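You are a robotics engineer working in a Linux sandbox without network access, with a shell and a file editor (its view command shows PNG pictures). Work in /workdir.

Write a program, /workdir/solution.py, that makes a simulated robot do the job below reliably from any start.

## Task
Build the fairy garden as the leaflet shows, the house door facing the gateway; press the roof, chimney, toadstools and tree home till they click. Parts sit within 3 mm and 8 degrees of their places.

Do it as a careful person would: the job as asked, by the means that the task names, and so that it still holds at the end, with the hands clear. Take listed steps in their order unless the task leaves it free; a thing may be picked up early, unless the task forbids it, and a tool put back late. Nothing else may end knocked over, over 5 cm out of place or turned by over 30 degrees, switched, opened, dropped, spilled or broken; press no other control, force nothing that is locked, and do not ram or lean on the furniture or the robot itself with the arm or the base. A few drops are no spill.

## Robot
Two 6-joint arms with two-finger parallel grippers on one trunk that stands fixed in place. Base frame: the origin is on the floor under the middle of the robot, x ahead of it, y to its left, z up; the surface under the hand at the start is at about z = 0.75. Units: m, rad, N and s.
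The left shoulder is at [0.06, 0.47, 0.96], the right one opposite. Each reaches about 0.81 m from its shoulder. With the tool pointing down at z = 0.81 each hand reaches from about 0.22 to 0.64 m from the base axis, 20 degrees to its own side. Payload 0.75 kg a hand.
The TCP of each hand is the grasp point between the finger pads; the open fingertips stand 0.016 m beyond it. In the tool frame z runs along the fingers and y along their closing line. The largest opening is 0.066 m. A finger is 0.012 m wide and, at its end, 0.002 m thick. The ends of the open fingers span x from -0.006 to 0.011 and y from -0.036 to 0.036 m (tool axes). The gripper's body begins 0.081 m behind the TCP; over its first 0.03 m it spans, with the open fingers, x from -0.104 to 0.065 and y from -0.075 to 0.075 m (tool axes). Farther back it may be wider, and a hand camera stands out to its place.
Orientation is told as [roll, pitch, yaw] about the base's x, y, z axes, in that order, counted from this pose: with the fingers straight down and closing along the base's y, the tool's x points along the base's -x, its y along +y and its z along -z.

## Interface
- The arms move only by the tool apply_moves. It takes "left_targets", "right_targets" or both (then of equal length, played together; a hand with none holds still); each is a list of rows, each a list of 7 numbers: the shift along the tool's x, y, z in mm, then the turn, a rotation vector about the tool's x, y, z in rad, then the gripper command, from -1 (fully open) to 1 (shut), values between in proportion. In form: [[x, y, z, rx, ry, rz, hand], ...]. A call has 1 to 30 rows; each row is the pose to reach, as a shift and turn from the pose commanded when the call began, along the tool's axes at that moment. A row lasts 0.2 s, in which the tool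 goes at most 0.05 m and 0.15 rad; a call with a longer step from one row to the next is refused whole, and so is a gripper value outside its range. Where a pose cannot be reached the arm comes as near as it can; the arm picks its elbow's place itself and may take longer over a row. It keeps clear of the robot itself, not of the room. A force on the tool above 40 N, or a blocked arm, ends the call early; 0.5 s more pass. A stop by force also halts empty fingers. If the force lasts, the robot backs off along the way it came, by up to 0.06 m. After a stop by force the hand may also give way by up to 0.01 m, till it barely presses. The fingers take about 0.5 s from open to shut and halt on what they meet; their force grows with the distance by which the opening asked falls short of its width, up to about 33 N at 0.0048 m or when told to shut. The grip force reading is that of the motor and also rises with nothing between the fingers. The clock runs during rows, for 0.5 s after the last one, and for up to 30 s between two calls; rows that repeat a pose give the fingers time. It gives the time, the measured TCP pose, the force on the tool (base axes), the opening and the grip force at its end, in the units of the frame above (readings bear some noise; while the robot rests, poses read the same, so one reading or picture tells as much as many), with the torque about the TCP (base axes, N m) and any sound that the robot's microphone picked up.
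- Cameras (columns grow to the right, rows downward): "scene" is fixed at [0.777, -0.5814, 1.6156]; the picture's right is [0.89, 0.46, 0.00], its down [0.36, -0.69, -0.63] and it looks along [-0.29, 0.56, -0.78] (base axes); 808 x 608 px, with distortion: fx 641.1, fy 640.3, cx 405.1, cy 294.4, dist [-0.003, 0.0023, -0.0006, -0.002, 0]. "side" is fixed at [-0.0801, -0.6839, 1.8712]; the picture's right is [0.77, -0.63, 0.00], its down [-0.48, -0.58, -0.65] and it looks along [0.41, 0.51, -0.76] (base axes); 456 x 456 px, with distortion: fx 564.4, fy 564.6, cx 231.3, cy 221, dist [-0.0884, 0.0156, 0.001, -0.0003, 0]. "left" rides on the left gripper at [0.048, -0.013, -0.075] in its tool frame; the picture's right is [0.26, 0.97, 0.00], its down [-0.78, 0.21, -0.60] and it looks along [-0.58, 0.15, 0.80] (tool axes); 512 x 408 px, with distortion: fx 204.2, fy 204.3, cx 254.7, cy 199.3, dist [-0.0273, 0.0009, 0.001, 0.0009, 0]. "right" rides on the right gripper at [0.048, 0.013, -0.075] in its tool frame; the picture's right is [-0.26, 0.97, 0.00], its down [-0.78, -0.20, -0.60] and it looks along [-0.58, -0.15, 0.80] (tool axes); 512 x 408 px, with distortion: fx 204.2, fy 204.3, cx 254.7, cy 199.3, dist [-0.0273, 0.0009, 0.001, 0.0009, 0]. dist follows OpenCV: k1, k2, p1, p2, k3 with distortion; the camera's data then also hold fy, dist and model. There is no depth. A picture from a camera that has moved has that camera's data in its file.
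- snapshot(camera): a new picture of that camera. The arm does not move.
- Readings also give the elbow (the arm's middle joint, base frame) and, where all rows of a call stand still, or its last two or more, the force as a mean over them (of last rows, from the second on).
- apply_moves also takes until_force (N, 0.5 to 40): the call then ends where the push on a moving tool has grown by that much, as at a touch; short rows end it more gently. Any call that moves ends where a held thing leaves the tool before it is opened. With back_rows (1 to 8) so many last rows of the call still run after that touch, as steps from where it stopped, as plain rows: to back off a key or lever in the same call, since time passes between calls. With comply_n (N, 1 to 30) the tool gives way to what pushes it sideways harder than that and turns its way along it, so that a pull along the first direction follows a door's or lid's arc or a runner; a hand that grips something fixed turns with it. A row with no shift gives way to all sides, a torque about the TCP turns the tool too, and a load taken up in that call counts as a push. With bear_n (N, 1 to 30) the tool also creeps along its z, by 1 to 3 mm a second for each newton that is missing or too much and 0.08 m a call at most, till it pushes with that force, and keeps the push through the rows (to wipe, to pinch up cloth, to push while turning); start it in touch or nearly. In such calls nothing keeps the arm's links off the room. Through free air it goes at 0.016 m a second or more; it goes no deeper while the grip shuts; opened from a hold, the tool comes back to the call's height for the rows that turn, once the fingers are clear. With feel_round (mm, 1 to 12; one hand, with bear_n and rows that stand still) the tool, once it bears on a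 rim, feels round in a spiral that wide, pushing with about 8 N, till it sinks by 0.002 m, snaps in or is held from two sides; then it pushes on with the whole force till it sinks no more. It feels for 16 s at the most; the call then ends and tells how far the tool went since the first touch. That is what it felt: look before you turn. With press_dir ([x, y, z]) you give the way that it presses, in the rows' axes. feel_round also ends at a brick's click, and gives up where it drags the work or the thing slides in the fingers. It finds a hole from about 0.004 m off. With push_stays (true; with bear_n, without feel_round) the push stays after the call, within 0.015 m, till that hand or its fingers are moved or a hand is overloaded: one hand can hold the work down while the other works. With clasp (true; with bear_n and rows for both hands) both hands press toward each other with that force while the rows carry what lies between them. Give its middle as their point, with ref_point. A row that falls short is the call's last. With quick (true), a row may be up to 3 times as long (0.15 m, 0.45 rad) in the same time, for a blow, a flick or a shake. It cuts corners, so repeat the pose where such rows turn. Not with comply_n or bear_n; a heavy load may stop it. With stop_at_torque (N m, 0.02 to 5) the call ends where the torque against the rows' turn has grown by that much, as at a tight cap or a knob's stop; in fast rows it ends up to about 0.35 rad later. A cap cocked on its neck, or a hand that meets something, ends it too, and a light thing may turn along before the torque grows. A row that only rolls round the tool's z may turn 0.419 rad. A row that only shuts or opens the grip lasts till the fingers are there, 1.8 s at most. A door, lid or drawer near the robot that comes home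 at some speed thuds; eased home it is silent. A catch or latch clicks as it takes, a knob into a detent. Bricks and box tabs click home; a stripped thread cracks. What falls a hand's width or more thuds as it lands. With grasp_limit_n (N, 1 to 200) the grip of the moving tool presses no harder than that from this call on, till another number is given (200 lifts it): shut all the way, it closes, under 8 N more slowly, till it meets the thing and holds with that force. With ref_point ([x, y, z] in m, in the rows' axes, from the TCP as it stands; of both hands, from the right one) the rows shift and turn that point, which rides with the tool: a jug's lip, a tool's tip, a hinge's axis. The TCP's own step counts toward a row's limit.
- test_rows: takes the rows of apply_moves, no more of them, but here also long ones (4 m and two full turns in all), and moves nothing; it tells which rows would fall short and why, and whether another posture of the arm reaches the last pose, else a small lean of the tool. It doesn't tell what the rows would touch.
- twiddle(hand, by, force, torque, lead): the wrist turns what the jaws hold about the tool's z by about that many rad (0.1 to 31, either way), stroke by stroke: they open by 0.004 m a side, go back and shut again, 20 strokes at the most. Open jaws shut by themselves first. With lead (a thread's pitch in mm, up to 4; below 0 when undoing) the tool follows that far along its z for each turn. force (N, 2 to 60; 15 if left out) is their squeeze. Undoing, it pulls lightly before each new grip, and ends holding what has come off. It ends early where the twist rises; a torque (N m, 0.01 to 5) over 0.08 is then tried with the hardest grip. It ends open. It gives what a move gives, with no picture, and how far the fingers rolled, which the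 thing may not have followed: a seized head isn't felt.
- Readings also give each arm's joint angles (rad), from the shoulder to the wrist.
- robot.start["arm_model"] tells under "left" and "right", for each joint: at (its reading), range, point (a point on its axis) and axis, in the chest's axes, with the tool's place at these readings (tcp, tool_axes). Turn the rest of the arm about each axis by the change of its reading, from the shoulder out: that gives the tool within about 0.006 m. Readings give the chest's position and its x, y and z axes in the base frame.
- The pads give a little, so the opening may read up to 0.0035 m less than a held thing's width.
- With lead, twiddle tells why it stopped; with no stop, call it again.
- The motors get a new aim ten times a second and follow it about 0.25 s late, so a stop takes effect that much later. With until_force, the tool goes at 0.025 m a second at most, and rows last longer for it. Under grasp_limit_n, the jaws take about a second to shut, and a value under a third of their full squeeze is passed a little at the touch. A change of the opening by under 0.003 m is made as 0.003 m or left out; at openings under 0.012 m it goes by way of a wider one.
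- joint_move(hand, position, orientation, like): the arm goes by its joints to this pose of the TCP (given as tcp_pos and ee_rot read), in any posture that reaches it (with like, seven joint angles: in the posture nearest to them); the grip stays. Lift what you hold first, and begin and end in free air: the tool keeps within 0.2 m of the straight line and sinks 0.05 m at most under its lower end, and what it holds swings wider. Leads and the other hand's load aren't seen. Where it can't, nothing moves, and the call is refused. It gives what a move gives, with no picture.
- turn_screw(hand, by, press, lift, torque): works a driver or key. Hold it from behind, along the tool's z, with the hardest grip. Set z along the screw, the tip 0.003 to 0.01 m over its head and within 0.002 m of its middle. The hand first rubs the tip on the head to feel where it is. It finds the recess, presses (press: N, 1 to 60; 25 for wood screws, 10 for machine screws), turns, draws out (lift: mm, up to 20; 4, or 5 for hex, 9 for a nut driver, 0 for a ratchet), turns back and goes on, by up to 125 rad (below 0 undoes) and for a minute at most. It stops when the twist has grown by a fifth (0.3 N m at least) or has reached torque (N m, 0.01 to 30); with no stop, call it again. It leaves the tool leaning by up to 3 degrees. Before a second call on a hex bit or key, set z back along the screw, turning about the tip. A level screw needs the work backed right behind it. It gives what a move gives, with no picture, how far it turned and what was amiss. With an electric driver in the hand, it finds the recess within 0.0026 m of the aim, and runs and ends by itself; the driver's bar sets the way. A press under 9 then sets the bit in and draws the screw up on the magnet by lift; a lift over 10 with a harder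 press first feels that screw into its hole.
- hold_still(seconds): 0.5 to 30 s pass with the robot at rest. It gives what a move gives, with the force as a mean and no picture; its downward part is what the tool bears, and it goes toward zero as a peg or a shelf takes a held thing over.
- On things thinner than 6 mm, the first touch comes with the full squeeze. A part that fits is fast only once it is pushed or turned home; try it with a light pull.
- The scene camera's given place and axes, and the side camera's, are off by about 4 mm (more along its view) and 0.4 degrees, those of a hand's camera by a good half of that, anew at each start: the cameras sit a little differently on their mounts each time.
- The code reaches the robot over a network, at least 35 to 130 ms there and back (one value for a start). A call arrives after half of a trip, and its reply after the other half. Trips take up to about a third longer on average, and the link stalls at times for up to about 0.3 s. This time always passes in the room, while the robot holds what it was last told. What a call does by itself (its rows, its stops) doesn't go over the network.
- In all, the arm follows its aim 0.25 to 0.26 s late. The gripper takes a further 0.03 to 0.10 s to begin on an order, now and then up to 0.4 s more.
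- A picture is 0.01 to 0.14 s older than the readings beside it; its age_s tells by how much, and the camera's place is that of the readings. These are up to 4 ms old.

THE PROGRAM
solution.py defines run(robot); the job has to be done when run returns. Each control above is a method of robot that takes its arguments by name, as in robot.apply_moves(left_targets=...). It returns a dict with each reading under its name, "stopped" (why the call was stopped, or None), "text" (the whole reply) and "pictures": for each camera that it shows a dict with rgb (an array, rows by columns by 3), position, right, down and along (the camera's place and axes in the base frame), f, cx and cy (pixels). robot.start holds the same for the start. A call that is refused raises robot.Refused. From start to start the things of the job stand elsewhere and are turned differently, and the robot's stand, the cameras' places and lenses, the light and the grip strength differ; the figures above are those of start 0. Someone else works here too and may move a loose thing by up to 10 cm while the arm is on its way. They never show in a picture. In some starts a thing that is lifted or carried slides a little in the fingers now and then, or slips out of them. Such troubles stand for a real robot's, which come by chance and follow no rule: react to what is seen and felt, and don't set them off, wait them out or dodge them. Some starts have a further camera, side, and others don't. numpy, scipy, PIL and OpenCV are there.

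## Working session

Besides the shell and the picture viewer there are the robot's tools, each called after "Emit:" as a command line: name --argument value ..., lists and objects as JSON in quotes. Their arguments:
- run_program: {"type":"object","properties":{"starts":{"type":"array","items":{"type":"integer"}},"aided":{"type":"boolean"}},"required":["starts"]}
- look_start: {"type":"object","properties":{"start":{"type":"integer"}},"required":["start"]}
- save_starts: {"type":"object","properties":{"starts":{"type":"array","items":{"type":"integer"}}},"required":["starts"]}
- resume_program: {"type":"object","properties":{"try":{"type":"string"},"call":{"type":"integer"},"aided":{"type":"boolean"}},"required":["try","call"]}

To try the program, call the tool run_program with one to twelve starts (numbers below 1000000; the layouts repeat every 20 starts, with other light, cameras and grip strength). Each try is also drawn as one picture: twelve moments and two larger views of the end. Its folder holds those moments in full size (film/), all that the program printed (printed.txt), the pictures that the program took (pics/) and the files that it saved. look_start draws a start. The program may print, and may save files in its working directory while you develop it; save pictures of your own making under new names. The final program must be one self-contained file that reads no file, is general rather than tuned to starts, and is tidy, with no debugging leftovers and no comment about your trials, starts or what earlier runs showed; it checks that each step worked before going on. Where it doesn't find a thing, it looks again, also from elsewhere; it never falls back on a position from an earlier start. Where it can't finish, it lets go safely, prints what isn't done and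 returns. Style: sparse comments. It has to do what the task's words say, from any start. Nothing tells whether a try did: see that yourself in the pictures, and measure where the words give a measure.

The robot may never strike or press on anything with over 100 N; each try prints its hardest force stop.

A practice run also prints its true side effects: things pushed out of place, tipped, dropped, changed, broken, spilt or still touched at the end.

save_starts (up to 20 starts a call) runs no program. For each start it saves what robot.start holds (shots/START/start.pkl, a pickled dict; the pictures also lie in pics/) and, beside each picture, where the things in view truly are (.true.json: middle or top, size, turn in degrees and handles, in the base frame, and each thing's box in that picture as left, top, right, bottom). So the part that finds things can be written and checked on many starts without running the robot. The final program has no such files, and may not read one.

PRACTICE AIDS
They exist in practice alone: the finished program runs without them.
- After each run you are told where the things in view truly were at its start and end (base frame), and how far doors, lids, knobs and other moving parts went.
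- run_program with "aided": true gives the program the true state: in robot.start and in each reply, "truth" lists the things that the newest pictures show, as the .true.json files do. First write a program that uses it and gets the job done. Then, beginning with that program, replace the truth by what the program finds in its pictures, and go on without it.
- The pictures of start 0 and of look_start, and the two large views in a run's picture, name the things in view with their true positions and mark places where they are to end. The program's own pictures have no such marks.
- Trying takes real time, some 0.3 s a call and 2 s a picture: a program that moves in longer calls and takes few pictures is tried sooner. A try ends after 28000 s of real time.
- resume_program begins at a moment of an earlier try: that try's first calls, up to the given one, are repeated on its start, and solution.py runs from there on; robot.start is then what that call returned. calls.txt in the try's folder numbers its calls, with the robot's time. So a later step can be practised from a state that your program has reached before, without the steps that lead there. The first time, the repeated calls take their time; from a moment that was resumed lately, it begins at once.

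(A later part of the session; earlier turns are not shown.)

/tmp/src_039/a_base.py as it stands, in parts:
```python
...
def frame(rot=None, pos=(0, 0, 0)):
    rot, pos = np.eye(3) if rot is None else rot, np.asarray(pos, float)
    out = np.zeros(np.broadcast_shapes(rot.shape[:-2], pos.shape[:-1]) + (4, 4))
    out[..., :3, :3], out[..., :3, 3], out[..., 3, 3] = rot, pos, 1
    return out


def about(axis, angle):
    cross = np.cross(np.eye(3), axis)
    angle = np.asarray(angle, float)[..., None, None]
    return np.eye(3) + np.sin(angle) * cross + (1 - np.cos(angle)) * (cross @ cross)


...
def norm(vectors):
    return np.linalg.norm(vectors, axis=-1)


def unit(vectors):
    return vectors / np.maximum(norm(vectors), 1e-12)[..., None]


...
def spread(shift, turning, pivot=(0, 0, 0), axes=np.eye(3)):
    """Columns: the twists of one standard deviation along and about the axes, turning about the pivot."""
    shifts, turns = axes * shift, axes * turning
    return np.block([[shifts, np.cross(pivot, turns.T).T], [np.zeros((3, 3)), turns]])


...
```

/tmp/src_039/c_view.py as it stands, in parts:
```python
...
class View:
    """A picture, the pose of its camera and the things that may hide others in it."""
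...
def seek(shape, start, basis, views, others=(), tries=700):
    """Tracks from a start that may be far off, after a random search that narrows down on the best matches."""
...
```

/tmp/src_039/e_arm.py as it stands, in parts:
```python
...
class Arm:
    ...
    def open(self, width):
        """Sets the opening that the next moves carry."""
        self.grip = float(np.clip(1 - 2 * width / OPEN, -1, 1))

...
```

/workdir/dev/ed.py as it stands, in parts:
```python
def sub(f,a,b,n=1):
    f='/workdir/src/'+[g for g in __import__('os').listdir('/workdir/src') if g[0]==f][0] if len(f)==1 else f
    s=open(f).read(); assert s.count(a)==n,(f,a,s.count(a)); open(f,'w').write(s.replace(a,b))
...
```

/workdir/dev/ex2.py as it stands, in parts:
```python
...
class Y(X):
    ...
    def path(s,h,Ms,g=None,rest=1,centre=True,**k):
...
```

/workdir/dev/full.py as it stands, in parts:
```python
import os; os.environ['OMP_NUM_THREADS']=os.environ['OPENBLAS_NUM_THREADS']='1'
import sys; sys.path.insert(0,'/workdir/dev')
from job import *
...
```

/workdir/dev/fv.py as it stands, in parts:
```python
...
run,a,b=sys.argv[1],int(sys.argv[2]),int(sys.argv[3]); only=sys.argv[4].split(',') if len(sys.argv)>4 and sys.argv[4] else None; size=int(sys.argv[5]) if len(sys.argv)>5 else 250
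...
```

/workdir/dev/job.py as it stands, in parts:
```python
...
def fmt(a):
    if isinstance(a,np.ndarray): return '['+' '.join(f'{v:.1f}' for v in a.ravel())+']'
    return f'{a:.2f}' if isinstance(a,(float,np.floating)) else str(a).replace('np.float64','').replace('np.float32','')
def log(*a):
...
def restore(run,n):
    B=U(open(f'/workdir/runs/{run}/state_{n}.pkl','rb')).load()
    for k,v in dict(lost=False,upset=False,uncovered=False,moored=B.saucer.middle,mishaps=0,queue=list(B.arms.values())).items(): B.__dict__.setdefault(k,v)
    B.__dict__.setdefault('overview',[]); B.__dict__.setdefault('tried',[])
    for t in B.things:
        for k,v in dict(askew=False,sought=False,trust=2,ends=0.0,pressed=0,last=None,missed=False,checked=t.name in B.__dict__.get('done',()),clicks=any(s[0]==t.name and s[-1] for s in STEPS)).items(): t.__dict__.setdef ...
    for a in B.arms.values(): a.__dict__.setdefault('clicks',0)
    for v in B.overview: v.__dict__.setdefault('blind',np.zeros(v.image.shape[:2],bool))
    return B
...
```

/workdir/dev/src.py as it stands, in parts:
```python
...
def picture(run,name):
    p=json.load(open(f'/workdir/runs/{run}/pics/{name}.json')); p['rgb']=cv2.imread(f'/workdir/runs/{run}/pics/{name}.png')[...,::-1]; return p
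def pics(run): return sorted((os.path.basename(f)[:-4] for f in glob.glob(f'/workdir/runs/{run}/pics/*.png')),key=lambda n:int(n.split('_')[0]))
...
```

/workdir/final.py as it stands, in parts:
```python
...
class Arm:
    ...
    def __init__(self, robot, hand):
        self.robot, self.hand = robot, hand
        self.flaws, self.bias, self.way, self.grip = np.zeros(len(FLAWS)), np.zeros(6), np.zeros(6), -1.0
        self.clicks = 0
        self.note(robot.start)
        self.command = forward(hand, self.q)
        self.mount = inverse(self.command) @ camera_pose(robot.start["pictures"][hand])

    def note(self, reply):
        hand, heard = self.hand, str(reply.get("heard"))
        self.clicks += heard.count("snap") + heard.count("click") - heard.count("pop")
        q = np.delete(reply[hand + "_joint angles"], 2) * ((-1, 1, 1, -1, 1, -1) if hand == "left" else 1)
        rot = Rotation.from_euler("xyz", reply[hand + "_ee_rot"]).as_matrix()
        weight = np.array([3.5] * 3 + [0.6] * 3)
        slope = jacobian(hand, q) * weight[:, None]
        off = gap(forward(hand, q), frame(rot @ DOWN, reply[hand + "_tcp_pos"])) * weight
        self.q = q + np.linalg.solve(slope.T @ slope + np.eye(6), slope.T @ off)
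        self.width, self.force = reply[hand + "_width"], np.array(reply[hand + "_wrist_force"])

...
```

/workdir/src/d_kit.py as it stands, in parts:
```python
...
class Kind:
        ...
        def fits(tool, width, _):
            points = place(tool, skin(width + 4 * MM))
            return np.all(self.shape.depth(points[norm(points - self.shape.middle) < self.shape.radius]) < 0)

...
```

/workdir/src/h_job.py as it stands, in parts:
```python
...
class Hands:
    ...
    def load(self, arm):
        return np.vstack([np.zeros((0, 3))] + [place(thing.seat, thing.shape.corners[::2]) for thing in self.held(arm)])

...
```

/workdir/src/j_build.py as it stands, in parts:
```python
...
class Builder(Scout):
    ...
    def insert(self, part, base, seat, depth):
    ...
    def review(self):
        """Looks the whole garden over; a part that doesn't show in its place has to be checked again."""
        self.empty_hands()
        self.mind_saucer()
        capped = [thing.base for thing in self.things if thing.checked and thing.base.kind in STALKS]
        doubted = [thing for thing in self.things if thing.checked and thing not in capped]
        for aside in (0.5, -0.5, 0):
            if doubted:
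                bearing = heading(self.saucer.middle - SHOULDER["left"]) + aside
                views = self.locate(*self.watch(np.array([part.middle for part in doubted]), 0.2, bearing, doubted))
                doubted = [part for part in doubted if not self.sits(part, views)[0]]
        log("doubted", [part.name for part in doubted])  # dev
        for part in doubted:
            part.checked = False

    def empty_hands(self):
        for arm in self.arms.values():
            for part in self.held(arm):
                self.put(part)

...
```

```bash
cd /workdir; for r in runs/03[4-9]_*; do f=$r/dev.txt; [ -f $f ] || continue; echo "$(basename $r) $(grep '# heard' $f | sed 's/.*# heard//' | grep -o 'snap\|click\|pop' | sort | uniq -c | tr '\n' ' ' | tr -s ' ') $(grep JUDGE $f | sed 's/.*JUDGE//' | cut -c1-60)"; done | grep -v "^[^ ]* *7 snap  *OK"; grep -h '# heard' runs/03[4-9]_*/dev.txt | sed 's/.*# heard//' | sed 's/[0-9.]\+/N/g' | sort | uniq -c | sort -rn | head -20
```

```text
034_start109  7 snap   BAD fence 1 [ 8. -2.] dz 8 tilt 0 yaw 41; fence 2 [-23. -55
034_start111   BAD round stone [479. -96.] dz -21 tilt 0 yaw 116; square s
034_start112  7 snap   BAD house [-0.  0.] dz 0 tilt 0 yaw -1 | undone ['house']
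034_start113  1 pop 8 snap   OK | undone []
034_start114  7 snap   BAD gateway [1. 0.] dz 0 tilt 0 yaw -179 | undone []
034_start115  1 pop 8 snap   OK | undone []
034_start116  5 snap   BAD tall stalk [ -99. -227.] dz -41 tilt 90 yaw -61; red ca
034_start119  1 pop 8 snap   OK | undone []
034_start120  7 snap   BAD fence 1 [30. 51.] dz 0 tilt 0 yaw 76 | undone ['fence 1
035_start121   BAD round stone [-130.  166.] dz -21 tilt 0 yaw 113; square
035_start122   BAD round stone [248.  32.] dz -21 tilt 0 yaw -82; square s
035_start123   BAD round stone [-89. 408.] dz -21 tilt 0 yaw 74; square st
035_start124   BAD round stone [442. 120.] dz -21 tilt 0 yaw 86; square st
035_start125   BAD round stone [264.  43.] dz -21 tilt 0 yaw -72; square s
035_start126   BAD round stone [343. 377.] dz -21 tilt 0 yaw 110; square s
035_start127   BAD round stone [238.  11.] dz -21 tilt 0 yaw -59; square s
035_start128  2 snap   BAD round stone [374.  55.] dz -21 tilt 0 yaw -63; square s
035_start129   BAD round stone [222. -92.] dz -21 tilt 0 yaw -58; square s
035_start130  2 snap   BAD round stone [354. -75.] dz -21 tilt 0 yaw 58; square st
035_start131   BAD round stone [445. 126.] dz -21 tilt 0 yaw 115; square s
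035_start132   BAD round stone [249. 209.] dz -21 tilt 0 yaw -141; square 
037_start148  6 snap   BAD fence 1 [-431.  212.] dz -10 tilt 0 yaw -2; fence 2 [-4
038_start160  7 snap   BAD round stone [-0. -1.] dz 0 tilt 180 yaw 22 | undone []
038_start162  1 pop 8 snap   OK | undone []
038_start166  1 pop 8 snap   OK | undone []
038_start168  1 pop 8 snap   OK | undone []
039_start169  1 snap   BAD chimney [-103.  -53.] dz -105 tilt 84 yaw 128; tall sta
039_start172  1 pop 8 snap   OK | undone []
039_start175  1 pop 7 snap   BAD gateway [-56.  93.] dz -18 tilt 99 yaw -43 | undone ['g
039_start179  1 pop 3 snap   BAD round stone [1. 0.] dz 0 tilt 180 yaw -97; tall stalk [
    325  snap
     15  thud
      9  pop
      1  snap, snap
```

```bash
cd /workdir/dev; export OMP_NUM_THREADS=1; cat > /tmp/e4.py <<'EOF'
import sys; sys.path.insert(0,'/workdir/dev')
from ed import *
sub('e','''        self.clicks = 0
''','''        self.clicks = self.all_clicks = 0
''')
sub('e','''        self.clicks += heard.count("snap") + heard.count("click") - heard.count("pop")
''','''        clicks = heard.count("snap") + heard.count("click") - heard.count("pop")
        self.clicks, self.all_clicks = self.clicks + clicks, self.all_clicks + clicks
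''')
sub('j','''        for part in doubted:
            part.checked = False
''','''        for part in doubted:
            part.checked = False
        fast = [thing for thing in self.things if thing.clicked]
        if sum(arm.all_clicks for arm in self.arms.values()) < len(fast):
            for part in set(fast) - {thing.base for thing in fast}:
                part.clicked, part.pressed = False, 0
''')
sub('j','''        """Looks the whole garden over; a part that doesn't show in its place has to be checked again."""
''','''        """Looks the whole garden over; a part that doesn't show in its place has to be checked again.

        If something has been heard to pop out, all that clicks has to be pressed again from its top."""
''')
sub('/workdir/dev/job.py',"a.__dict__.setdefault('clicks',0)","a.__dict__.setdefault('clicks',0); a.__dict__.setdefault('all_clicks',sum(t.clicked for t in B.things)/2)")
EOF
python /tmp/e4.py; cat > /tmp/t.py <<'EOF'
import sys,glob,collections; sys.path.insert(0,'/workdir/dev')
from rp import *
C=collections.Counter()
for d in sorted(glob.glob('/workdir/runs/03[789]_*')):
    st,calls=load(d.split('/')[-1])
    for c in calls:
        if c['r'].get('heard'): C[c['name'],str(c['r']['heard'])]+=1
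print(C)
EOF
python /tmp/t.py; cat fv.py; cat ../src/c_view.py | sed -n 1,201p
```

```text
Counter({('apply_moves', 'snap'): 243, ('apply_moves', 'thud'): 8, ('apply_moves', 'pop'): 6, ('apply_moves', 'snap, snap'): 1})
# sheet of logged fits: fv.py run first last [names]
from src import *
run,a,b=sys.argv[1],int(sys.argv[2]),int(sys.argv[3]); only=sys.argv[4].split(',') if len(sys.argv)>4 and sys.argv[4] else None; size=int(sys.argv[5]) if len(sys.argv)>5 else 250
SH={'saucer':SAUCER,'rack':RACK,'block':BLOCK.shape,'leaflet':LEAFLET,**{n:k.shape for n,k,*_ in STEPS}}
names=[n for n in pics(run) if n[:3]!='000']; ims=[]
for name,views,start,pose,score,count,sur in pickle.load(open(f'/workdir/runs/{run}/fits.pkl','rb')):
    for n,P in views:
        if a<=n<=b and (name in only if only else name!='saucer'):
            ims.append(overlay(View(picture(run,names[n-1]),P),[(SH[name],pose)],size,text=f'p{n} {name[:9]} {score:.2f} n{count} s{sur:.1f}'))
print(len(ims)); save('a',grid(ims[:30],min(len(ims),1500//size)))


# ---------------------------------------------------------------- pictures

def camera_pose(picture):
    left, _, right = np.linalg.svd(np.column_stack([picture["right"], picture["down"], picture["along"]]))
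    return frame(left @ right, picture["position"])


def screened(eye, points, screens):
    """Which points one of the placed shapes hides from the eye."""
    hidden, sight = np.zeros(len(points), bool), unit(points - eye)
    for shape, pose in screens:
        near = norm(np.cross(place(pose, shape.middle)[0] - eye, sight)) < shape.radius + 0.002
        if near.any():
            local = place(inverse(pose), np.vstack([points[near], eye]))
            hidden[near] |= shape.crossed(local[:-1], local[-1] - local[:-1], near=0.02, far=0.9, margin=0.0008)
    return hidden


class Group:
    """Placed shapes that move as one; the first counts most."""

    def __init__(self, members):
        self.members, self.detail = members, members[0][0].detail

    def outline(self, eye, step, most):
        found = []
        for k, (shape, pose) in enumerate(self.members):
            points, along, out, *flags = shape.outline(place(inverse(pose), eye)[0], step, most // 20 if k else most)
            points = place(pose, points)
            shown = ~screened(eye, points, self.members[:k] + self.members[k + 1:])
            found.append([a[shown] for a in (points, along @ pose[:3, :3].T, out @ pose[:3, :3].T, *flags)])
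        return [np.concatenate(column) for column in zip(*found)]


class View:
    """A picture, the pose of its camera and the things that may hide others in it."""

    def __init__(self, picture, pose, screens=()):
        self.image = picture["rgb"].astype(np.float32)
        self.focal = np.array([picture["f"], picture.get("fy", picture["f"])])
        self.centre = np.array([picture["cx"], picture["cy"]])
        self.dist = np.array(picture.get("dist", np.zeros(5)), float)
        self.pose, self.screens = pose, list(screens)
        self.blind = np.zeros(self.image.shape[:2], bool)

    @property
    def eye(self):
        return self.pose[:3, 3]

    def move(self, pose, riding=0):
        """Sets the camera's pose; so many of the screens ride with it."""
        self.screens[:riding] = [(shape, pose @ inverse(self.pose) @ spot) for shape, spot in self.screens[:riding]]
        self.pose = pose

    def project(self, points):
        local = (points - self.eye) @ self.pose[:3, :3]
        depth = np.maximum(local[..., 2], 1e-4)
        x, y = np.clip(local[..., 0] / depth, -2, 2), np.clip(local[..., 1] / depth, -2, 2)
        k1, k2, p1, p2, k3 = self.dist
        r = np.minimum(x * x + y * y, 3)
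        gain = 1 + r * (k1 + r * (k2 + r * k3))
        return self.centre + self.focal * np.stack([x * gain + 2 * p1 * x * y + p2 * (r + 2 * x * x),
                                                    y * gain + 2 * p2 * x * y + p1 * (r + 2 * y * y)], -1)

    def inside(self, pixels, border=3):
        framed = np.all((pixels > border) & (pixels < np.array(self.image.shape[1::-1]) - 1 - border), -1)
        return framed & ~self.read(self.blind, pixels)

    def outline(self, shape, pose, others, most):
        """Pixels on the shape's visible edges, their normals, their motion under a twist, kinds and silhouette flags."""
        points, along, out, kind, outer = shape.outline(place(inverse(pose), self.eye)[0], 2 / self.focal[0], most)
        points = place(pose, points)
        pixels = self.project(points)
        slopes = (self.project(points[:, None] + np.eye(3) * 1e-5) - pixels[:, None]) / 1e-5
        normals = unit(np.einsum("ni,nij->nj", along @ pose[:3, :3].T, slopes))[:, ::-1] * (1, -1)
        normals *= np.where(np.einsum("ni,nij,nj->n", out @ pose[:3, :3].T, slopes, normals) < 0, -1, 1)[:, None]
        slopes = slopes.transpose(0, 2, 1)
        flow = np.concatenate([slopes, np.cross((points - pose[:3, 3])[:, None], slopes)], 2)
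        keep = self.inside(pixels)
        keep[keep] = ~screened(self.eye, points[keep], [*self.screens, *others])
        return [a[keep] for a in (pixels, normals, flow, kind, outer)]

    def sample(self, pixels, image=None):
        pixels = pixels.astype(np.float32)
        return cv2.remap(self.image if image is None else image, pixels[..., 0], pixels[..., 1], cv2.INTER_CUBIC,
                         borderMode=cv2.BORDER_REPLICATE)

    @cached_property
    def ridges(self):
        """Edge strength times the cosine and sine of twice the edge's direction, blurred a little."""
        smooth = cv2.GaussianBlur(self.image, (0, 0), 0.8)
        light = cv2.blur(smooth, (5, 5)).mean(2) + 12
        gx, gy = (cv2.Sobel(smooth, -1, *order, scale=0.25) for order in ((1, 0), (0, 1)))
        pair = np.dstack([(gx * gx - gy * gy).sum(2), 2 * (gx * gy).sum(2)])
        return cv2.GaussianBlur(pair / (norm(pair) + (0.2 * light) ** 2)[..., None], (0, 0), 1.0)

    def read(self, image, pixels):
        column, row = (np.clip(pixels[..., k] + 0.5, 0, image.shape[1 - k] - 1).astype(int) for k in range(2))
        return image[row, column]

    def match(self, pixels, normals):
        """How well edges with these normals show at the pixels."""
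        double = np.c_[normals[:, 0] ** 2 - normals[:, 1] ** 2, 2 * normals[:, 0] * normals[:, 1]]
        return np.sum(self.read(self.ridges, pixels) * double, (-1, -2)) / max(len(normals), 20)

    def ground(self, pixels, z):
        """The points at this height that the pixels show."""
        matrix = np.array([[self.focal[0], 0, self.centre[0]], [0, self.focal[1], self.centre[1]], [0, 0, 1]])
        flat = cv2.undistortPoints(np.reshape(pixels, (-1, 1, 2)).astype(float), matrix, self.dist)[:, 0]
        rays = np.c_[flat, np.ones(len(flat))] @ self.pose[:3, :3].T
        return self.eye + rays * (z - self.pose[2, 3]) / np.minimum(rays[:, 2:], -1e-3)

    def edges(self, pixels, normals, kind, reach):
        """Offsets and strengths of the edges that each normal crosses."""
        steps = np.arange(-reach - 1.5, reach + 1.6, 0.5)
        lines = pixels[:, None] + normals[:, None] * steps[:, None]
        side = normals[:, None, ::-1] * (1, -1)
        colour = sum(self.sample(lines + side * k) for k in (-0.8, 0, 0.8)) / 3
        change = colour[:, 4:] + colour[:, 3:-1] - colour[:, 1:-3] - colour[:, :-4]
        wide = cv2.blur(colour, (9, 1))[:, 2:-2] + 12
        size = np.where((kind == DARK)[:, None], change.mean(2),
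                        np.where((kind == GREEN)[:, None], change[..., 0] - change[..., 1],
                                 norm(change - 0.5 * wide * (change.sum(2) / wide.sum(2))[..., None])))
        before, middle, after = size[:, :-2], size[:, 1:-1], size[:, 2:]
        peak = (middle > before) & (middle >= after) & (middle > 0)
        offsets = steps[3:-3] + peak * 0.25 * (after - before) / np.maximum(2 * middle - before - after, 1e-6)
        return offsets, peak * middle / wide.mean(2)[:, 1:-1]


class Fit:
    def __init__(self, pose, score, count, info, surprise):
        self.pose, self.score, self.count, self.info, self.surprise = pose, score, count, info, surprise


def track(shape, start, basis, views, others=(), reach=3.0, guess=None):
    """Fits the shape's edges to the views; the pose stays start + basis @ x, with a unit normal prior on x.

    Blur swells or shrinks a silhouette, so each view adds one such unknown to x."""
    x = np.r_[np.zeros(basis.shape[1]) if guess is None else guess, np.zeros(len(views))]
    basis = np.c_[basis, np.zeros((6, len(views)))]
    for widths in ((reach, reach * 0.7, reach * 0.5), (1.3, 1.0, 0.8), (0.7, 0.7)):
        pose, found = twisted(start, basis @ x), []
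        for view, own in zip(views, np.eye(len(x))[-len(views):]):
            pixels, normals, flow, kind, outer = view.outline(shape, pose, others, shape.detail)
            if len(pixels) > 3:
                weight, swell = np.where(outer | (kind != ANY), 1, 0.6), np.outer(0.3 * outer, own)
                found.append([np.einsum("nj,njk->nk", normals, flow), swell, weight, weight * min(1, 5 / len(pixels) ** 0.6),
                              *view.edges(pixels + normals * (swell @ x)[:, None], normals, kind, np.ceil(2 * widths[0]))])
        if not found:
            return Fit(start, 0.0, 0, np.zeros((6, 6)), 0.0)
        motion, swell, worth, weight, offsets, strength = map(np.concatenate, zip(*found))
        slope, base, rows = motion @ basis + swell, x.copy(), np.arange(len(motion))
        for width in widths:
            miss = offsets - (slope @ (x - base))[:, None]
            pull = strength ** 2 / (strength + 0.1) * np.exp(-0.5 * (miss / width) ** 2)
            best = pull.argmax(1)
            belief = pull[rows, best] / (pull[rows, best] + 0.08)
            trust = weight * belief / max(0.25, 0.25 * width ** 2)
            x += np.linalg.solve(slope.T * trust @ slope + np.eye(len(x)), slope.T @ (trust * miss[rows, best]) - x)
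    shared = motion.T * trust @ swell
    info = motion.T * trust @ motion - shared @ np.linalg.solve(swell.T * trust @ swell + np.eye(len(x)), shared.T)
    return Fit(twisted(start, basis @ x), belief @ worth / worth.sum(), len(rows), info, norm(x))


def seek(shape, start, basis, views, others=(), tries=700):
    """Tracks from a start that may be far off, after a random search that narrows down on the best matches."""
    random = np.random.default_rng(0)
    axes, sizes, _ = np.linalg.svd(basis, full_matrices=False)
    basis, size = (axes * sizes)[:, sizes > 1e-6], np.sum(sizes > 1e-6)
    centre, leaders = np.zeros(size), np.zeros((1, size))
    for width in (1.2, 0.4, 0.15, 0.06):
        trials = leaders[random.integers(len(leaders), size=tries)] + width * random.normal(size=(tries, size))
        score = -0.004 * np.sum(trials ** 2, 1)
        for view in views:
            pixels, normals, flow, _, _ = view.outline(shape, twisted(start, basis @ centre), others, shape.detail // 2)
            score += view.match(pixels + np.moveaxis(flow @ basis @ (trials - centre).T, 2, 0), normals) / len(views)
        leaders = trials[np.argsort(-score)[:12]]
        centre = leaders[0]
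    fit = track(shape, start, basis, views, others, guess=centre)
    return fit if fit.score > 0.65 else max(fit, track(shape, start, basis, views, others), key=lambda fit: fit.score)


def firmness(shape, fit, eye):
    """The fit's information, allowing for a shape that is a little off."""
    slack = 0.3 * MM / shape.radius
    middle = fit.pose[:3, :3] @ shape.middle
    doubt = np.c_[spread(0.25 * MM, slack, middle), np.r_[slack * (fit.pose[:3, 3] + middle - eye), 0, 0, 0]]
    return np.linalg.solve(np.eye(6) + fit.info @ doubt @ doubt.T, fit.info)


def fuse(bases, twists, infos):
    """The x, with a unit normal prior, for which each basis @ x best explains its twist; outliers count for little."""
    trust = np.ones(len(bases))
    for _ in range(6):
        weighed = np.einsum("n,nij,nik->njk", trust, bases, infos)
        x = np.linalg.solve(np.sum(weighed @ bases, 0) + np.eye(bases.shape[2]), np.einsum("njk,nk->j", weighed, twists))
        miss = twists - bases @ x
        trust = 1 / (1 + np.einsum("ni,nij,nj->n", miss, infos, miss) / 9)
    return x
```

```bash
cd /workdir/dev; export OMP_NUM_THREADS=1; cat > /tmp/t.py <<'EOF'
import sys,glob,collections; sys.path.insert(0,'/workdir/dev')
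from src import *
K={'round stone':ROUND_STONE,'square stone':SQUARE_STONE,'three-sided stone':THREE_STONE}
flip=frame(about(Y,np.pi),17*MM*Z)
def test(run,a,b,only=None):
    names=[n for n in pics(run) if n[:3]!='000']; seen=set(); out=[]
    for name,views,start,pose,score,count,sur in pickle.load(open(f'/workdir/runs/{run}/fits.pkl','rb')):
        n,P=views[0]
        if name in K and a<=n<=b and (n,name) not in seen and score>0.55 and count>40 and (not only or name==only):
            v=View(picture(run,names[n-1]),P); sh=K[name].shape; d=norm(v.eye-pose[:3,3])
            if d>0.17 or pose[2,3]>0.80 or abs(pose[2,3]-0.771)<0.003 and not only: continue
            seen.add((n,name))
            f=[seek(sh,p,spread(0.5*MM,np.radians(1),p[:3,:3]@sh.middle),[v]) for p in (pose,pose@flip)]
            out.append((name[:5],n,round(d/MM),round(np.degrees(np.arccos(pose[2,2]))),round(np.degrees(np.arcsin(unit(v.eye-pose[:3,3])[2]))),round(f[0].score,2),round(f[0].score-f[1].score,2)))
    return out
for o in test('039_start179',70,95,'round stone'): print(o)
print()
for o in test('038_start160',0,80,'round stone'): print(o)
print()
for r in ('039_start170','039_start171','039_start172','038_start161','038_start163'):
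    print([(o[0],o[4],o[-1]) for o in test(r,0,90)])
EOF
python /tmp/t.py 2>&1 | sed 's/np.float64//g'
```

```text
('round', 70, 148, 3, 80, (0.7), (-0.02))
('round', 71, 142, 3, 52, (0.62), (-0.07))
('round', 84, 142, 95, 55, (0.74), (0.02))
('round', 85, 152, 1, 78, (0.64), (-0.0))
('round', 86, 140, 1, 56, (0.63), (-0.06))
('round', 87, 103, 2, 48, (0.77), (-0.01))
('round', 89, 103, 1, 49, (0.8), (-0.01))
('round', 91, 138, 0, 55, (0.67), (-0.04))

('round', 39, 124, 176, 66, (0.63), (0.07))
('round', 42, 114, 1, 60, (0.73), (-0.02))
('round', 44, 114, 0, 61, (0.73), (-0.02))
('round', 46, 149, 2, 68, (0.82), (-0.02))
('round', 50, 118, 0, 82, (0.84), (-0.03))
('round', 52, 111, 0, 79, (0.68), (-0.1))
('round', 54, 117, 1, 80, (0.81), (-0.04))
('round', 56, 113, 0, 79, (0.69), (-0.12))
('round', 58, 134, 0, 81, (0.82), (-0.05))
('round', 64, 165, 1, 46, (0.65), (-0.02))
('round', 72, 166, 0, 66, (0.63), (0.02))
('round', 74, 155, 0, 62, (0.69), (-0.03))
('round', 76, 163, 0, 63, (0.69), (-0.01))
('round', 78, 158, 0, 62, (0.7), (-0.03))

[('squar', 72, (0.04)), ('three', 67, (0.03)), ('round', 67, (-0.03)), ('round', 59, (-0.01)), ('round', 51, (-0.02)), ('round', 51, (0.01)), ('squar', 57, (-0.0)), ('squar', 77, (0.0)), ('squar', 69, (0.04)), ('squar', 70, (-0.01)), ('round', 66, (-0.04)), ('squar', 79, (-0.01)), ('three', 66, (-0.0)), ('three', 69, (0.03)), ('three', 64, (0.06)), ('squar', 84, (-0.05)), ('three', 63, (0.05)), ('squar', 83, (-0.04)), ('squar', 84, (-0.02))]
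[('round', 55, (-0.03)), ('round', 70, (0.01)), ('round', 54, (0.01)), ('round', 48, (-0.02)), ('round', 48, (0.0)), ('squar', 68, (0.0)), ('squar', 60, (-0.03)), ('squar', 54, (0.03)), ('squar', 54, (0.02)), ('squar', 53, (0.01)), ('squar', 60, (-0.0)), ('three', 70, (-0.01)), ('three', 65, (-0.03)), ('three', 68, (0.01)), ('three', 67, (0.05)), ('squar', 57, (0.02)), ('three', 64, (0.04)), ('squar', 53, (0.01)), ('squar', 58, (-0.04)), ('three', 70, (0.0)), ('squar', 53, (0.05)), ('squar', 54, (0.04)), ('squar', 53, (0.07))]
[('squar', 68, (0.03)), ('squar', 75, (-0.03)), ('round', 62, (-0.02)), ('round', 57, (-0.01)), ('round', 58, (-0.02)), ('round', 63, (-0.04)), ('squar', 69, (-0.0)), ('squar', 74, (0.02)), ('squar', 64, (-0.02)), ('squar', 65, (-0.02)), ('squar', 73, (0.01)), ('three', 73, (0.02)), ('three', 72, (-0.02)), ('three', 65, (-0.01)), ('squar', 57, (-0.02)), ('three', 64, (-0.02)), ('squar', 54, (0.03)), ('squar', 59, (-0.04)), ('three', 71, (-0.0)), ('round', 68, (-0.1)), ('round', 72, (-0.05))]
[('round', 68, (0.02)), ('round', 68, (-0.02)), ('round', 61, (-0.0)), ('round', 61, (-0.01)), ('round', 66, (-0.06)), ('squar', 69, (-0.0)), ('squar', 71, (0.01)), ('squar', 65, (0.02)), ('squar', 65, (0.03)), ('squar', 65, (0.02)), ('squar', 65, (0.03)), ('squar', 65, (0.02)), ('three', 62, (0.04)), ('three', 79, (-0.03)), ('squar', 71, (0.02)), ('three', 81, (-0.01)), ('squar', 71, (-0.01)), ('round', 67, (-0.05)), ('squar', 80, (-0.01)), ('three', 81, (0.0))]
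[('round', 68, (-0.01)), ('round', 68, (0.0)), ('round', 61, (-0.01)), ('round', 62, (-0.0)), ('round', 68, (-0.04)), ('squar', 78, (-0.01)), ('squar', 50, (-0.02)), ('squar', 45, (0.01)), ('squar', 44, (0.0)), ('round', 65, (0.05)), ('squar', 48, (0.02)), ('three', 58, (-0.0)), ('three', 77, (-0.03)), ('three', 80, (-0.04)), ('squar', 71, (0.01)), ('three', 81, (-0.0)), ('squar', 70, (-0.01)), ('squar', 78, (-0.01)), ('three', 82, (0.01)), ('round', 73, (-0.08)), ('round', 74, (-0.08)), ('round', 71, (-0.03)), ('squar', 63, (-0.02))]
```

```bash
cd /workdir; cat src/a_base.py src/b_shape.py; python dev/assemble.py; awk 'length>130{print FILENAME": "FNR": "length": "$0}' final.py; python -m pyflakes final.py 2>&1 | head
```

```text
"""Builds the fairy garden: finds the parts, pulls the saucer within reach and fits them in the leaflet's order."""
import re
from contextlib import suppress
from copy import copy
from functools import cached_property
from itertools import product

import cv2
import numpy as np
from scipy.optimize import least_squares
from scipy.spatial import ConvexHull, cKDTree
from scipy.spatial.transform import Rotation

MM = 0.001
TABLE = 0.75
HANDS = ("left", "right")
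X, Y, Z = np.eye(3)


# ---------------------------------------------------------------- poses

def frame(rot=None, pos=(0, 0, 0)):
    rot, pos = np.eye(3) if rot is None else rot, np.asarray(pos, float)
    out = np.zeros(np.broadcast_shapes(rot.shape[:-2], pos.shape[:-1]) + (4, 4))
    out[..., :3, :3], out[..., :3, 3], out[..., 3, 3] = rot, pos, 1
    return out


def about(axis, angle):
    cross = np.cross(np.eye(3), axis)
    angle = np.asarray(angle, float)[..., None, None]
    return np.eye(3) + np.sin(angle) * cross + (1 - np.cos(angle)) * (cross @ cross)


def turn(vector):
    return Rotation.from_rotvec(vector).as_matrix()


def rotvec(rot):
    return Rotation.from_matrix(rot).as_rotvec()


def inverse(pose):
    rot = np.swapaxes(pose[..., :3, :3], -1, -2)
    return frame(rot, -(rot @ pose[..., :3, 3:])[..., 0])


def place(pose, points):
    return points @ np.swapaxes(pose[..., :3, :3], -1, -2) + pose[..., None, :3, 3]


def shifted(pose, by):
    return frame(pose[..., :3, :3], pose[..., :3, 3] + by)


def twisted(pose, twist):
    return frame(turn(twist[3:]) @ pose[:3, :3], pose[:3, 3] + twist[:3])


def gap(pose, other):
    return np.r_[other[:3, 3] - pose[:3, 3], rotvec(other[:3, :3] @ pose[:3, :3].T)]


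def norm(vectors):
    return np.linalg.norm(vectors, axis=-1)


def unit(vectors):
    return vectors / np.maximum(norm(vectors), 1e-12)[..., None]


def heading(vector):
    return np.arctan2(vector[..., 1], vector[..., 0])


def wrap(angle):
    return (angle + np.pi) % (2 * np.pi) - np.pi


def spread(shift, turning, pivot=(0, 0, 0), axes=np.eye(3)):
    """Columns: the twists of one standard deviation along and about the axes, turning about the pivot."""
    shifts, turns = axes * shift, axes * turning
    return np.block([[shifts, np.cross(pivot, turns.T).T], [np.zeros((3, 3)), turns]])


# ---------------------------------------------------------------- kinematics

UPPER, FORE, PALM, BEND = 0.30585, 0.3, 0.19974, 0.19595
SHOULDER = {"left": np.array([0.06, 0.47, 0.96]), "right": np.array([0.06, -0.47, 0.96])}
DOWN = np.diag([-1.0, 1, -1])
FLANGE = about(Y, np.pi / 2)


def links(hand, q):
    """Points on the six joint axes, those axes, and the tool's pose."""
    waist = about(Z, q[..., 0])
    elbow = SHOULDER[hand] + (waist @ about(Y, q[..., 1] + BEND))[..., 2] * UPPER
    fore = waist @ about(Y, q[..., 1] + q[..., 2] - np.pi / 2)
    wrist = elbow + fore[..., 0] * FORE
    rolled = fore @ about(X, q[..., 3])
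    tool = rolled @ about(Y, q[..., 4]) @ about(X, q[..., 5]) @ FLANGE
    points = np.stack([SHOULDER[hand] + 0 * elbow] * 2 + [elbow] + [wrist] * 3, -2)
    axes = np.stack([waist[..., 2], waist[..., 1], waist[..., 1], fore[..., 0], rolled[..., 1], tool[..., 2]], -2)
    return points, axes, frame(tool, wrist + tool[..., 2] * PALM)


def forward(hand, q):
    return links(hand, q)[2]


def jacobian(hand, q):
    points, axes, tool = links(hand, q)
    return np.hstack([np.cross(axes, tool[:3, 3] - points), axes]).T


def solve(hand, pose):
    """Joint angles with the elbow up and the wrist unflipped; NaN out of reach."""
    wrist = pose[..., :3, 3] - pose[..., :3, 2] * PALM - SHOULDER[hand]
    reach, waist = norm(wrist), heading(wrist)
    slope = np.arccos(wrist[..., 2] / reach)
    with np.errstate(invalid="ignore"):
        upper = slope - np.arccos((UPPER ** 2 + reach ** 2 - FORE ** 2) / (2 * UPPER * reach))
        fore = slope + np.arccos((FORE ** 2 + reach ** 2 - UPPER ** 2) / (2 * FORE * reach))
    rest = about(Y, np.pi / 2 - fore) @ about(Z, -waist) @ pose[..., :3, :3] @ FLANGE.T
    return np.stack([waist, upper - BEND, fore - upper + BEND, np.arctan2(rest[..., 1, 0], -rest[..., 2, 0]),
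                     np.arccos(np.clip(rest[..., 0, 0], -1, 1)), np.arctan2(rest[..., 0, 1], rest[..., 0, 2])], -1)


def pointing(position, azimuth, tilt=0.0, roll=0.0):
    return frame(about(Z, azimuth) @ about(Y, -np.asarray(tilt)) @ DOWN @ about(Z, roll), position)


def weight_load(hand, q):
    """Gravity's torque on each joint, in units of its effect on the hand alone."""
    points, axes, tool = links(hand, q)
    palm = 0.9 * tool[..., :3, 2] - 0.15 * tool[..., :3, 0]
    fore = palm + 3.5 * axes[..., 3, :]
    whole = fore + 5.5 * unit(points[..., 2, :] - points[..., 1, :])
    return np.sum(np.cross(np.stack([palm, whole, fore, palm, palm, palm], -2), -Z) * axes, -1)


# ---------------------------------------------------------------- shapes (given in mm)

ANY, DARK, GREEN = range(3)


def polygon(radius, sides=20, centre=(0, 0), phase=0.0):
    angles = phase + np.arange(sides) * 2 * np.pi / sides
    return centre + radius * np.c_[np.cos(angles), np.sin(angles)]


def level(outline, z):
    return np.c_[outline, np.full(len(outline), z)]


def lathe(*rings, sides=20, centre=(0, 0), phase=0.0):
    return np.vstack([level(polygon(radius, sides, centre, phase), z) for radius, z in rings])


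def box(xs, ys, zs):
    return np.array(list(product(xs, ys, zs)), float)


def marks(outline, z, kind, outward=0.0, upward=1.0):
    """Edges round a level outline that show from where the normal (outward, upward) faces."""
    start = level(outline, z) * MM
    end = np.roll(start, -1, 0)
    out = unit(np.cross(end - start, Z))
    normal = outward * out + upward * Z
    return np.column_stack([start, end, normal, normal, out, np.ones(len(out)), np.full(len(out), kind)])


def painted(points, normals):
    """Edges round a dark patch; its points run anticlockwise as seen from outside."""
    start = points * MM
    end = np.roll(start, -1, 0)
    return np.column_stack([start, end, normals, normals, unit(np.cross(end - start, normals)),
                            np.ones(len(end)), np.full(len(end), DARK)])


def slab(lower, upper, step):
    """Points over the faces of a block between two level rectangles (xs, ys, z)."""
    corners = np.array([box(xs, ys, [z]) for xs, ys, z in (lower, upper)]).reshape(2, 2, 2, 3)
    counts = [int(np.abs(np.diff(corners, axis=k)).max() / step) + 2 for k in range(3)]
    shares = np.array([s for s in product(*(np.linspace(0, 1, n) for n in counts)) if 0 in s or 1 in s])
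    return np.einsum("ni,nj,nk,ijkl->nl", *(np.c_[1 - s, s] for s in shares.T), corners)


class Shape:
    """A union of convex pieces, with further marks on it; its solids are what the arms keep clear of."""

    def __init__(self, pieces, extra=(), plain=True, solids=None):
        planes, edges = [], list(extra)
        for piece in pieces:
            hull = ConvexHull(piece * MM)
            normals = hull.equations[:, :3]
            face, corner = np.nonzero(hull.neighbors > np.arange(len(normals))[:, None])
            first, second = normals[face], normals[hull.neighbors[face, corner]]
            bend = np.sum(first * second, 1)
            ends = [hull.points[hull.simplices[face, (corner + k) % 3]] for k in (1, 2)]
            if plain:
                edges.append(np.column_stack([*ends, first, second, unit(first + second), bend < 0.75,
                                              np.full(len(bend), ANY)])[bend < 0.99999])
            planes.append(np.unique(hull.equations.round(6), axis=0))
        self.pieces = [piece * MM for piece in pieces]
        self.solids = [solid * MM for solid in solids or pieces]
        self.corners = np.vstack(self.pieces)
        self.middle = (self.corners.min(0) + self.corners.max(0)) / 2
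        self.radius = norm(self.corners - self.middle).max()
        self.detail = 260 if self.radius < 0.1 else 600
        self.planes = np.vstack(planes)
        self.starts = np.cumsum([0] + [len(p) for p in planes[:-1]])
        self.edges = np.vstack(edges)

    def depth(self, points):
        """How far each point lies inside."""
        return -np.maximum.reduceat(points @ self.planes[:, :3].T + self.planes[:, 3], self.starts, -1).min(-1)

    def crossed(self, origins, rays, near=0.0, far=1.0, margin=0.0):
        """Whether each origin + t * ray, near < t < far, passes through the shape."""
        height = (origins @ self.planes[:, :3].T + self.planes[:, 3] - margin).astype(np.float32)
        rate = (rays @ self.planes[:, :3].T).astype(np.float32)
        meet = -height / np.where(rate == 0, np.float32(1e-9), rate)
        enter = np.maximum.reduceat(np.where(rate < 0, meet, np.float32(near)), self.starts, 1)
        leave = np.minimum.reduceat(np.where(rate < 0, np.float32(far), meet), self.starts, 1)
        return np.any(np.maximum(enter, near) < np.minimum(leave, far), 1)

    def outline(self, eye, step, most):
        """Points on the edges that show from the eye: place, direction, outward side, kind, and if on the silhouette."""
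        start, end, first, second, out = (self.edges[:, k:k + 3] for k in range(0, 15, 3))
        sight = eye - start
        front = np.c_[np.sum(sight * first, 1), np.sum(sight * second, 1)] > 0
        rim = front[:, 0] != front[:, 1]
        shown = rim | front[:, 0] & (self.edges[:, 15] > 0)
        density = np.where(self.edges[:, 16] == GREEN, 0.2, 1)
        length = np.cumsum(shown * density * norm(np.cross(end - start, sight)) / np.sum(sight ** 2, 1))
        count = int(np.clip(length[-1] / step, 12, most))
        along = (np.arange(count) + 0.5) * length[-1] / count
        k = np.searchsorted(length, along)
        share = (length[k] - along) / np.maximum(np.diff(length, prepend=0)[k], 1e-12)
        points = end[k] + (start[k] - end[k]) * share[:, None]
        lifted = points + out[k] * 0.0002
        painted = np.all(first[k] == second[k], 1)
        seen = painted | ~self.crossed(lifted, eye - lifted)
        outer = rim[k] & ~self.crossed(lifted, lifted - eye)
        return [a[seen] for a in (points, unit(end - start)[k], out[k], self.edges[k, 16].astype(int), outer)]
2461 lines; longest 139
final.py: 563: 132:     return [grasp for slope in (-90, 90) for grasp in makeshift(pinch(0, high - low, [bite], tilts=tilts), slope, (low + high) / 2)]
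final.py: 581: 132: GREY, BLUE, ROSE, CREAM, WHITE = (0.01, -0.1, 0.18), (-0.01, -0.3, 0.36), (0.1, 0.14, 0.21), (0.2, -0.06, 0.06), (0.03, -0.14, 0.24)
final.py: 582: 137: RED, ORANGE, BRICK, BROWN, WOOD = (-0.5, 0.73, 0.08), (-0.15, 0.2, -0.33), (-0.35, 0.39, -0.42), (-0.7, 0.25, -0.15), (-0.15, 0.17, -0.3)
final.py: 642: 136:     Kind(stalk_shape(top), [CREAM], [90], pinch(top - 8, 14.8, (3, 5)) + pinch(top * 0.6, 14.8, (3, 5)) + lengthwise(0, top + 5.7, 4.5))
final.py: 655: 131: FENCE = Kind(fence_shape(), [WHITE], [90], pinch(27, 5.6, (5, 8)) + edgewise(22, 48.6) + lengthwise(7.5, 35.3, 1, (-20, 0, 20)), 2)
final.py: 835: 131:         change = np.linalg.solve(jacobian(self.hand, self.joints), np.r_[way * step + np.cross(swing, pose[:3, 3] - wrist), swing])
final.py: 924: 138: JOINT_LIMITS = np.array([(1, 1, 1.0, 1.21, 1.2), (2, -1, -1.0, -0.52, 1), (2, 1, 2.4, 2.75, 1), (3, 1, 1.2, 2.4, 1), (3, -1, 1.2, 2.4, 1),
final.py: 1052: 131:     return np.array([max(FINGER.depth(a).max() + 3 * MM, BODY.depth(b).max() + 10 * MM) < 0 for a, b in zip(folded, points)], bool)
final.py: 1074: 137:         total = 0.3 * knobs[:, 2] + 3 * (room.sunk(values[:, None, :3] * (1, 1, 0) + level(polygon(0.04, 6), TABLE))[..., 2] > 0).mean(1)
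final.py: 1099: 135:     costs = np.array([tool_costs(hand, tools, 0, room) + strain(solve(hand, shifted(tools, 0.02 * way + 0.03 * Z))) for hand in HANDS])
final.py: 1275: 134:             shown = (view.inside(pixels) & ~screened(view.eye, points, view.screens)) * (1 - 0.5 * screened(view.eye, points, others))
final.py: 1314: 133:         shown = min(1, fit.count / max(1, len(shape.outline(place(inverse(pose), view.eye)[0], 2 / view.focal[0], shape.detail)[0])))
final.py: 1675: 132:                 if thing.kind is not BLOCK and (rating < SURE or rating < PLAIN and len(leads) > 1 and rating < leads[1][0] + 0.25):
final.py: 1713: 139:         laden = rack_shape(*(place(thing.seat, piece) for thing in self.things if thing.base is self.rack for piece in thing.shape.pieces))
final.py: 1730: 135:             for aside, elevation, distance in ((0, 1.2, 0.28), (1.1, 0.9, 0.2), (0.5, 0.6, 0.2), (-0.5, 0.7, 0.18), (-1.1, 1.0, 0.22)):
final.py: 1792: 134:         fits = [self.refit(part, views, (1, 0.7, 1), (1, 2, 1), axes, pose) for pose in [part.pose] + [pose for _, pose in found[:4]]]
final.py: 1794: 135:         ratings = shown * [fit.score + scan(part.shape, [fit.pose], views, others, shifts(MM, MM), paints)[0][0] - 0.5 for fit in fits]
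final.py: 1811: 137:         for distance, elevation, azimuth in ((0.14, 1.2, None), (0.21, 1.3, None), (0.15, 0.85, bearing + 1), (0.15, 0.85, bearing - 1)):
final.py: 1865: 134:             fits = [self.refit(stalk, [view], (0.5, 0.5, 0.5), (1, 1, 1), pose=pose) for pose in (fit.pose, stalk.reversed(fit.pose))]
final.py: 1959: 132:                 wedged = min((wedged_move(hand, kind, part.pose, taking[hand], room) for hand in HANDS), key=lambda move: move.cost)
final.py: 2298: 132:         limits = (3.5 * MM, proud, 0.15, np.inf) if part.clicks else (2.5 * MM, 2.5 * MM, 0.09, 0.05 if part.kind is HOUSE else 0.1)
python3.13: No module named pyflakes
```

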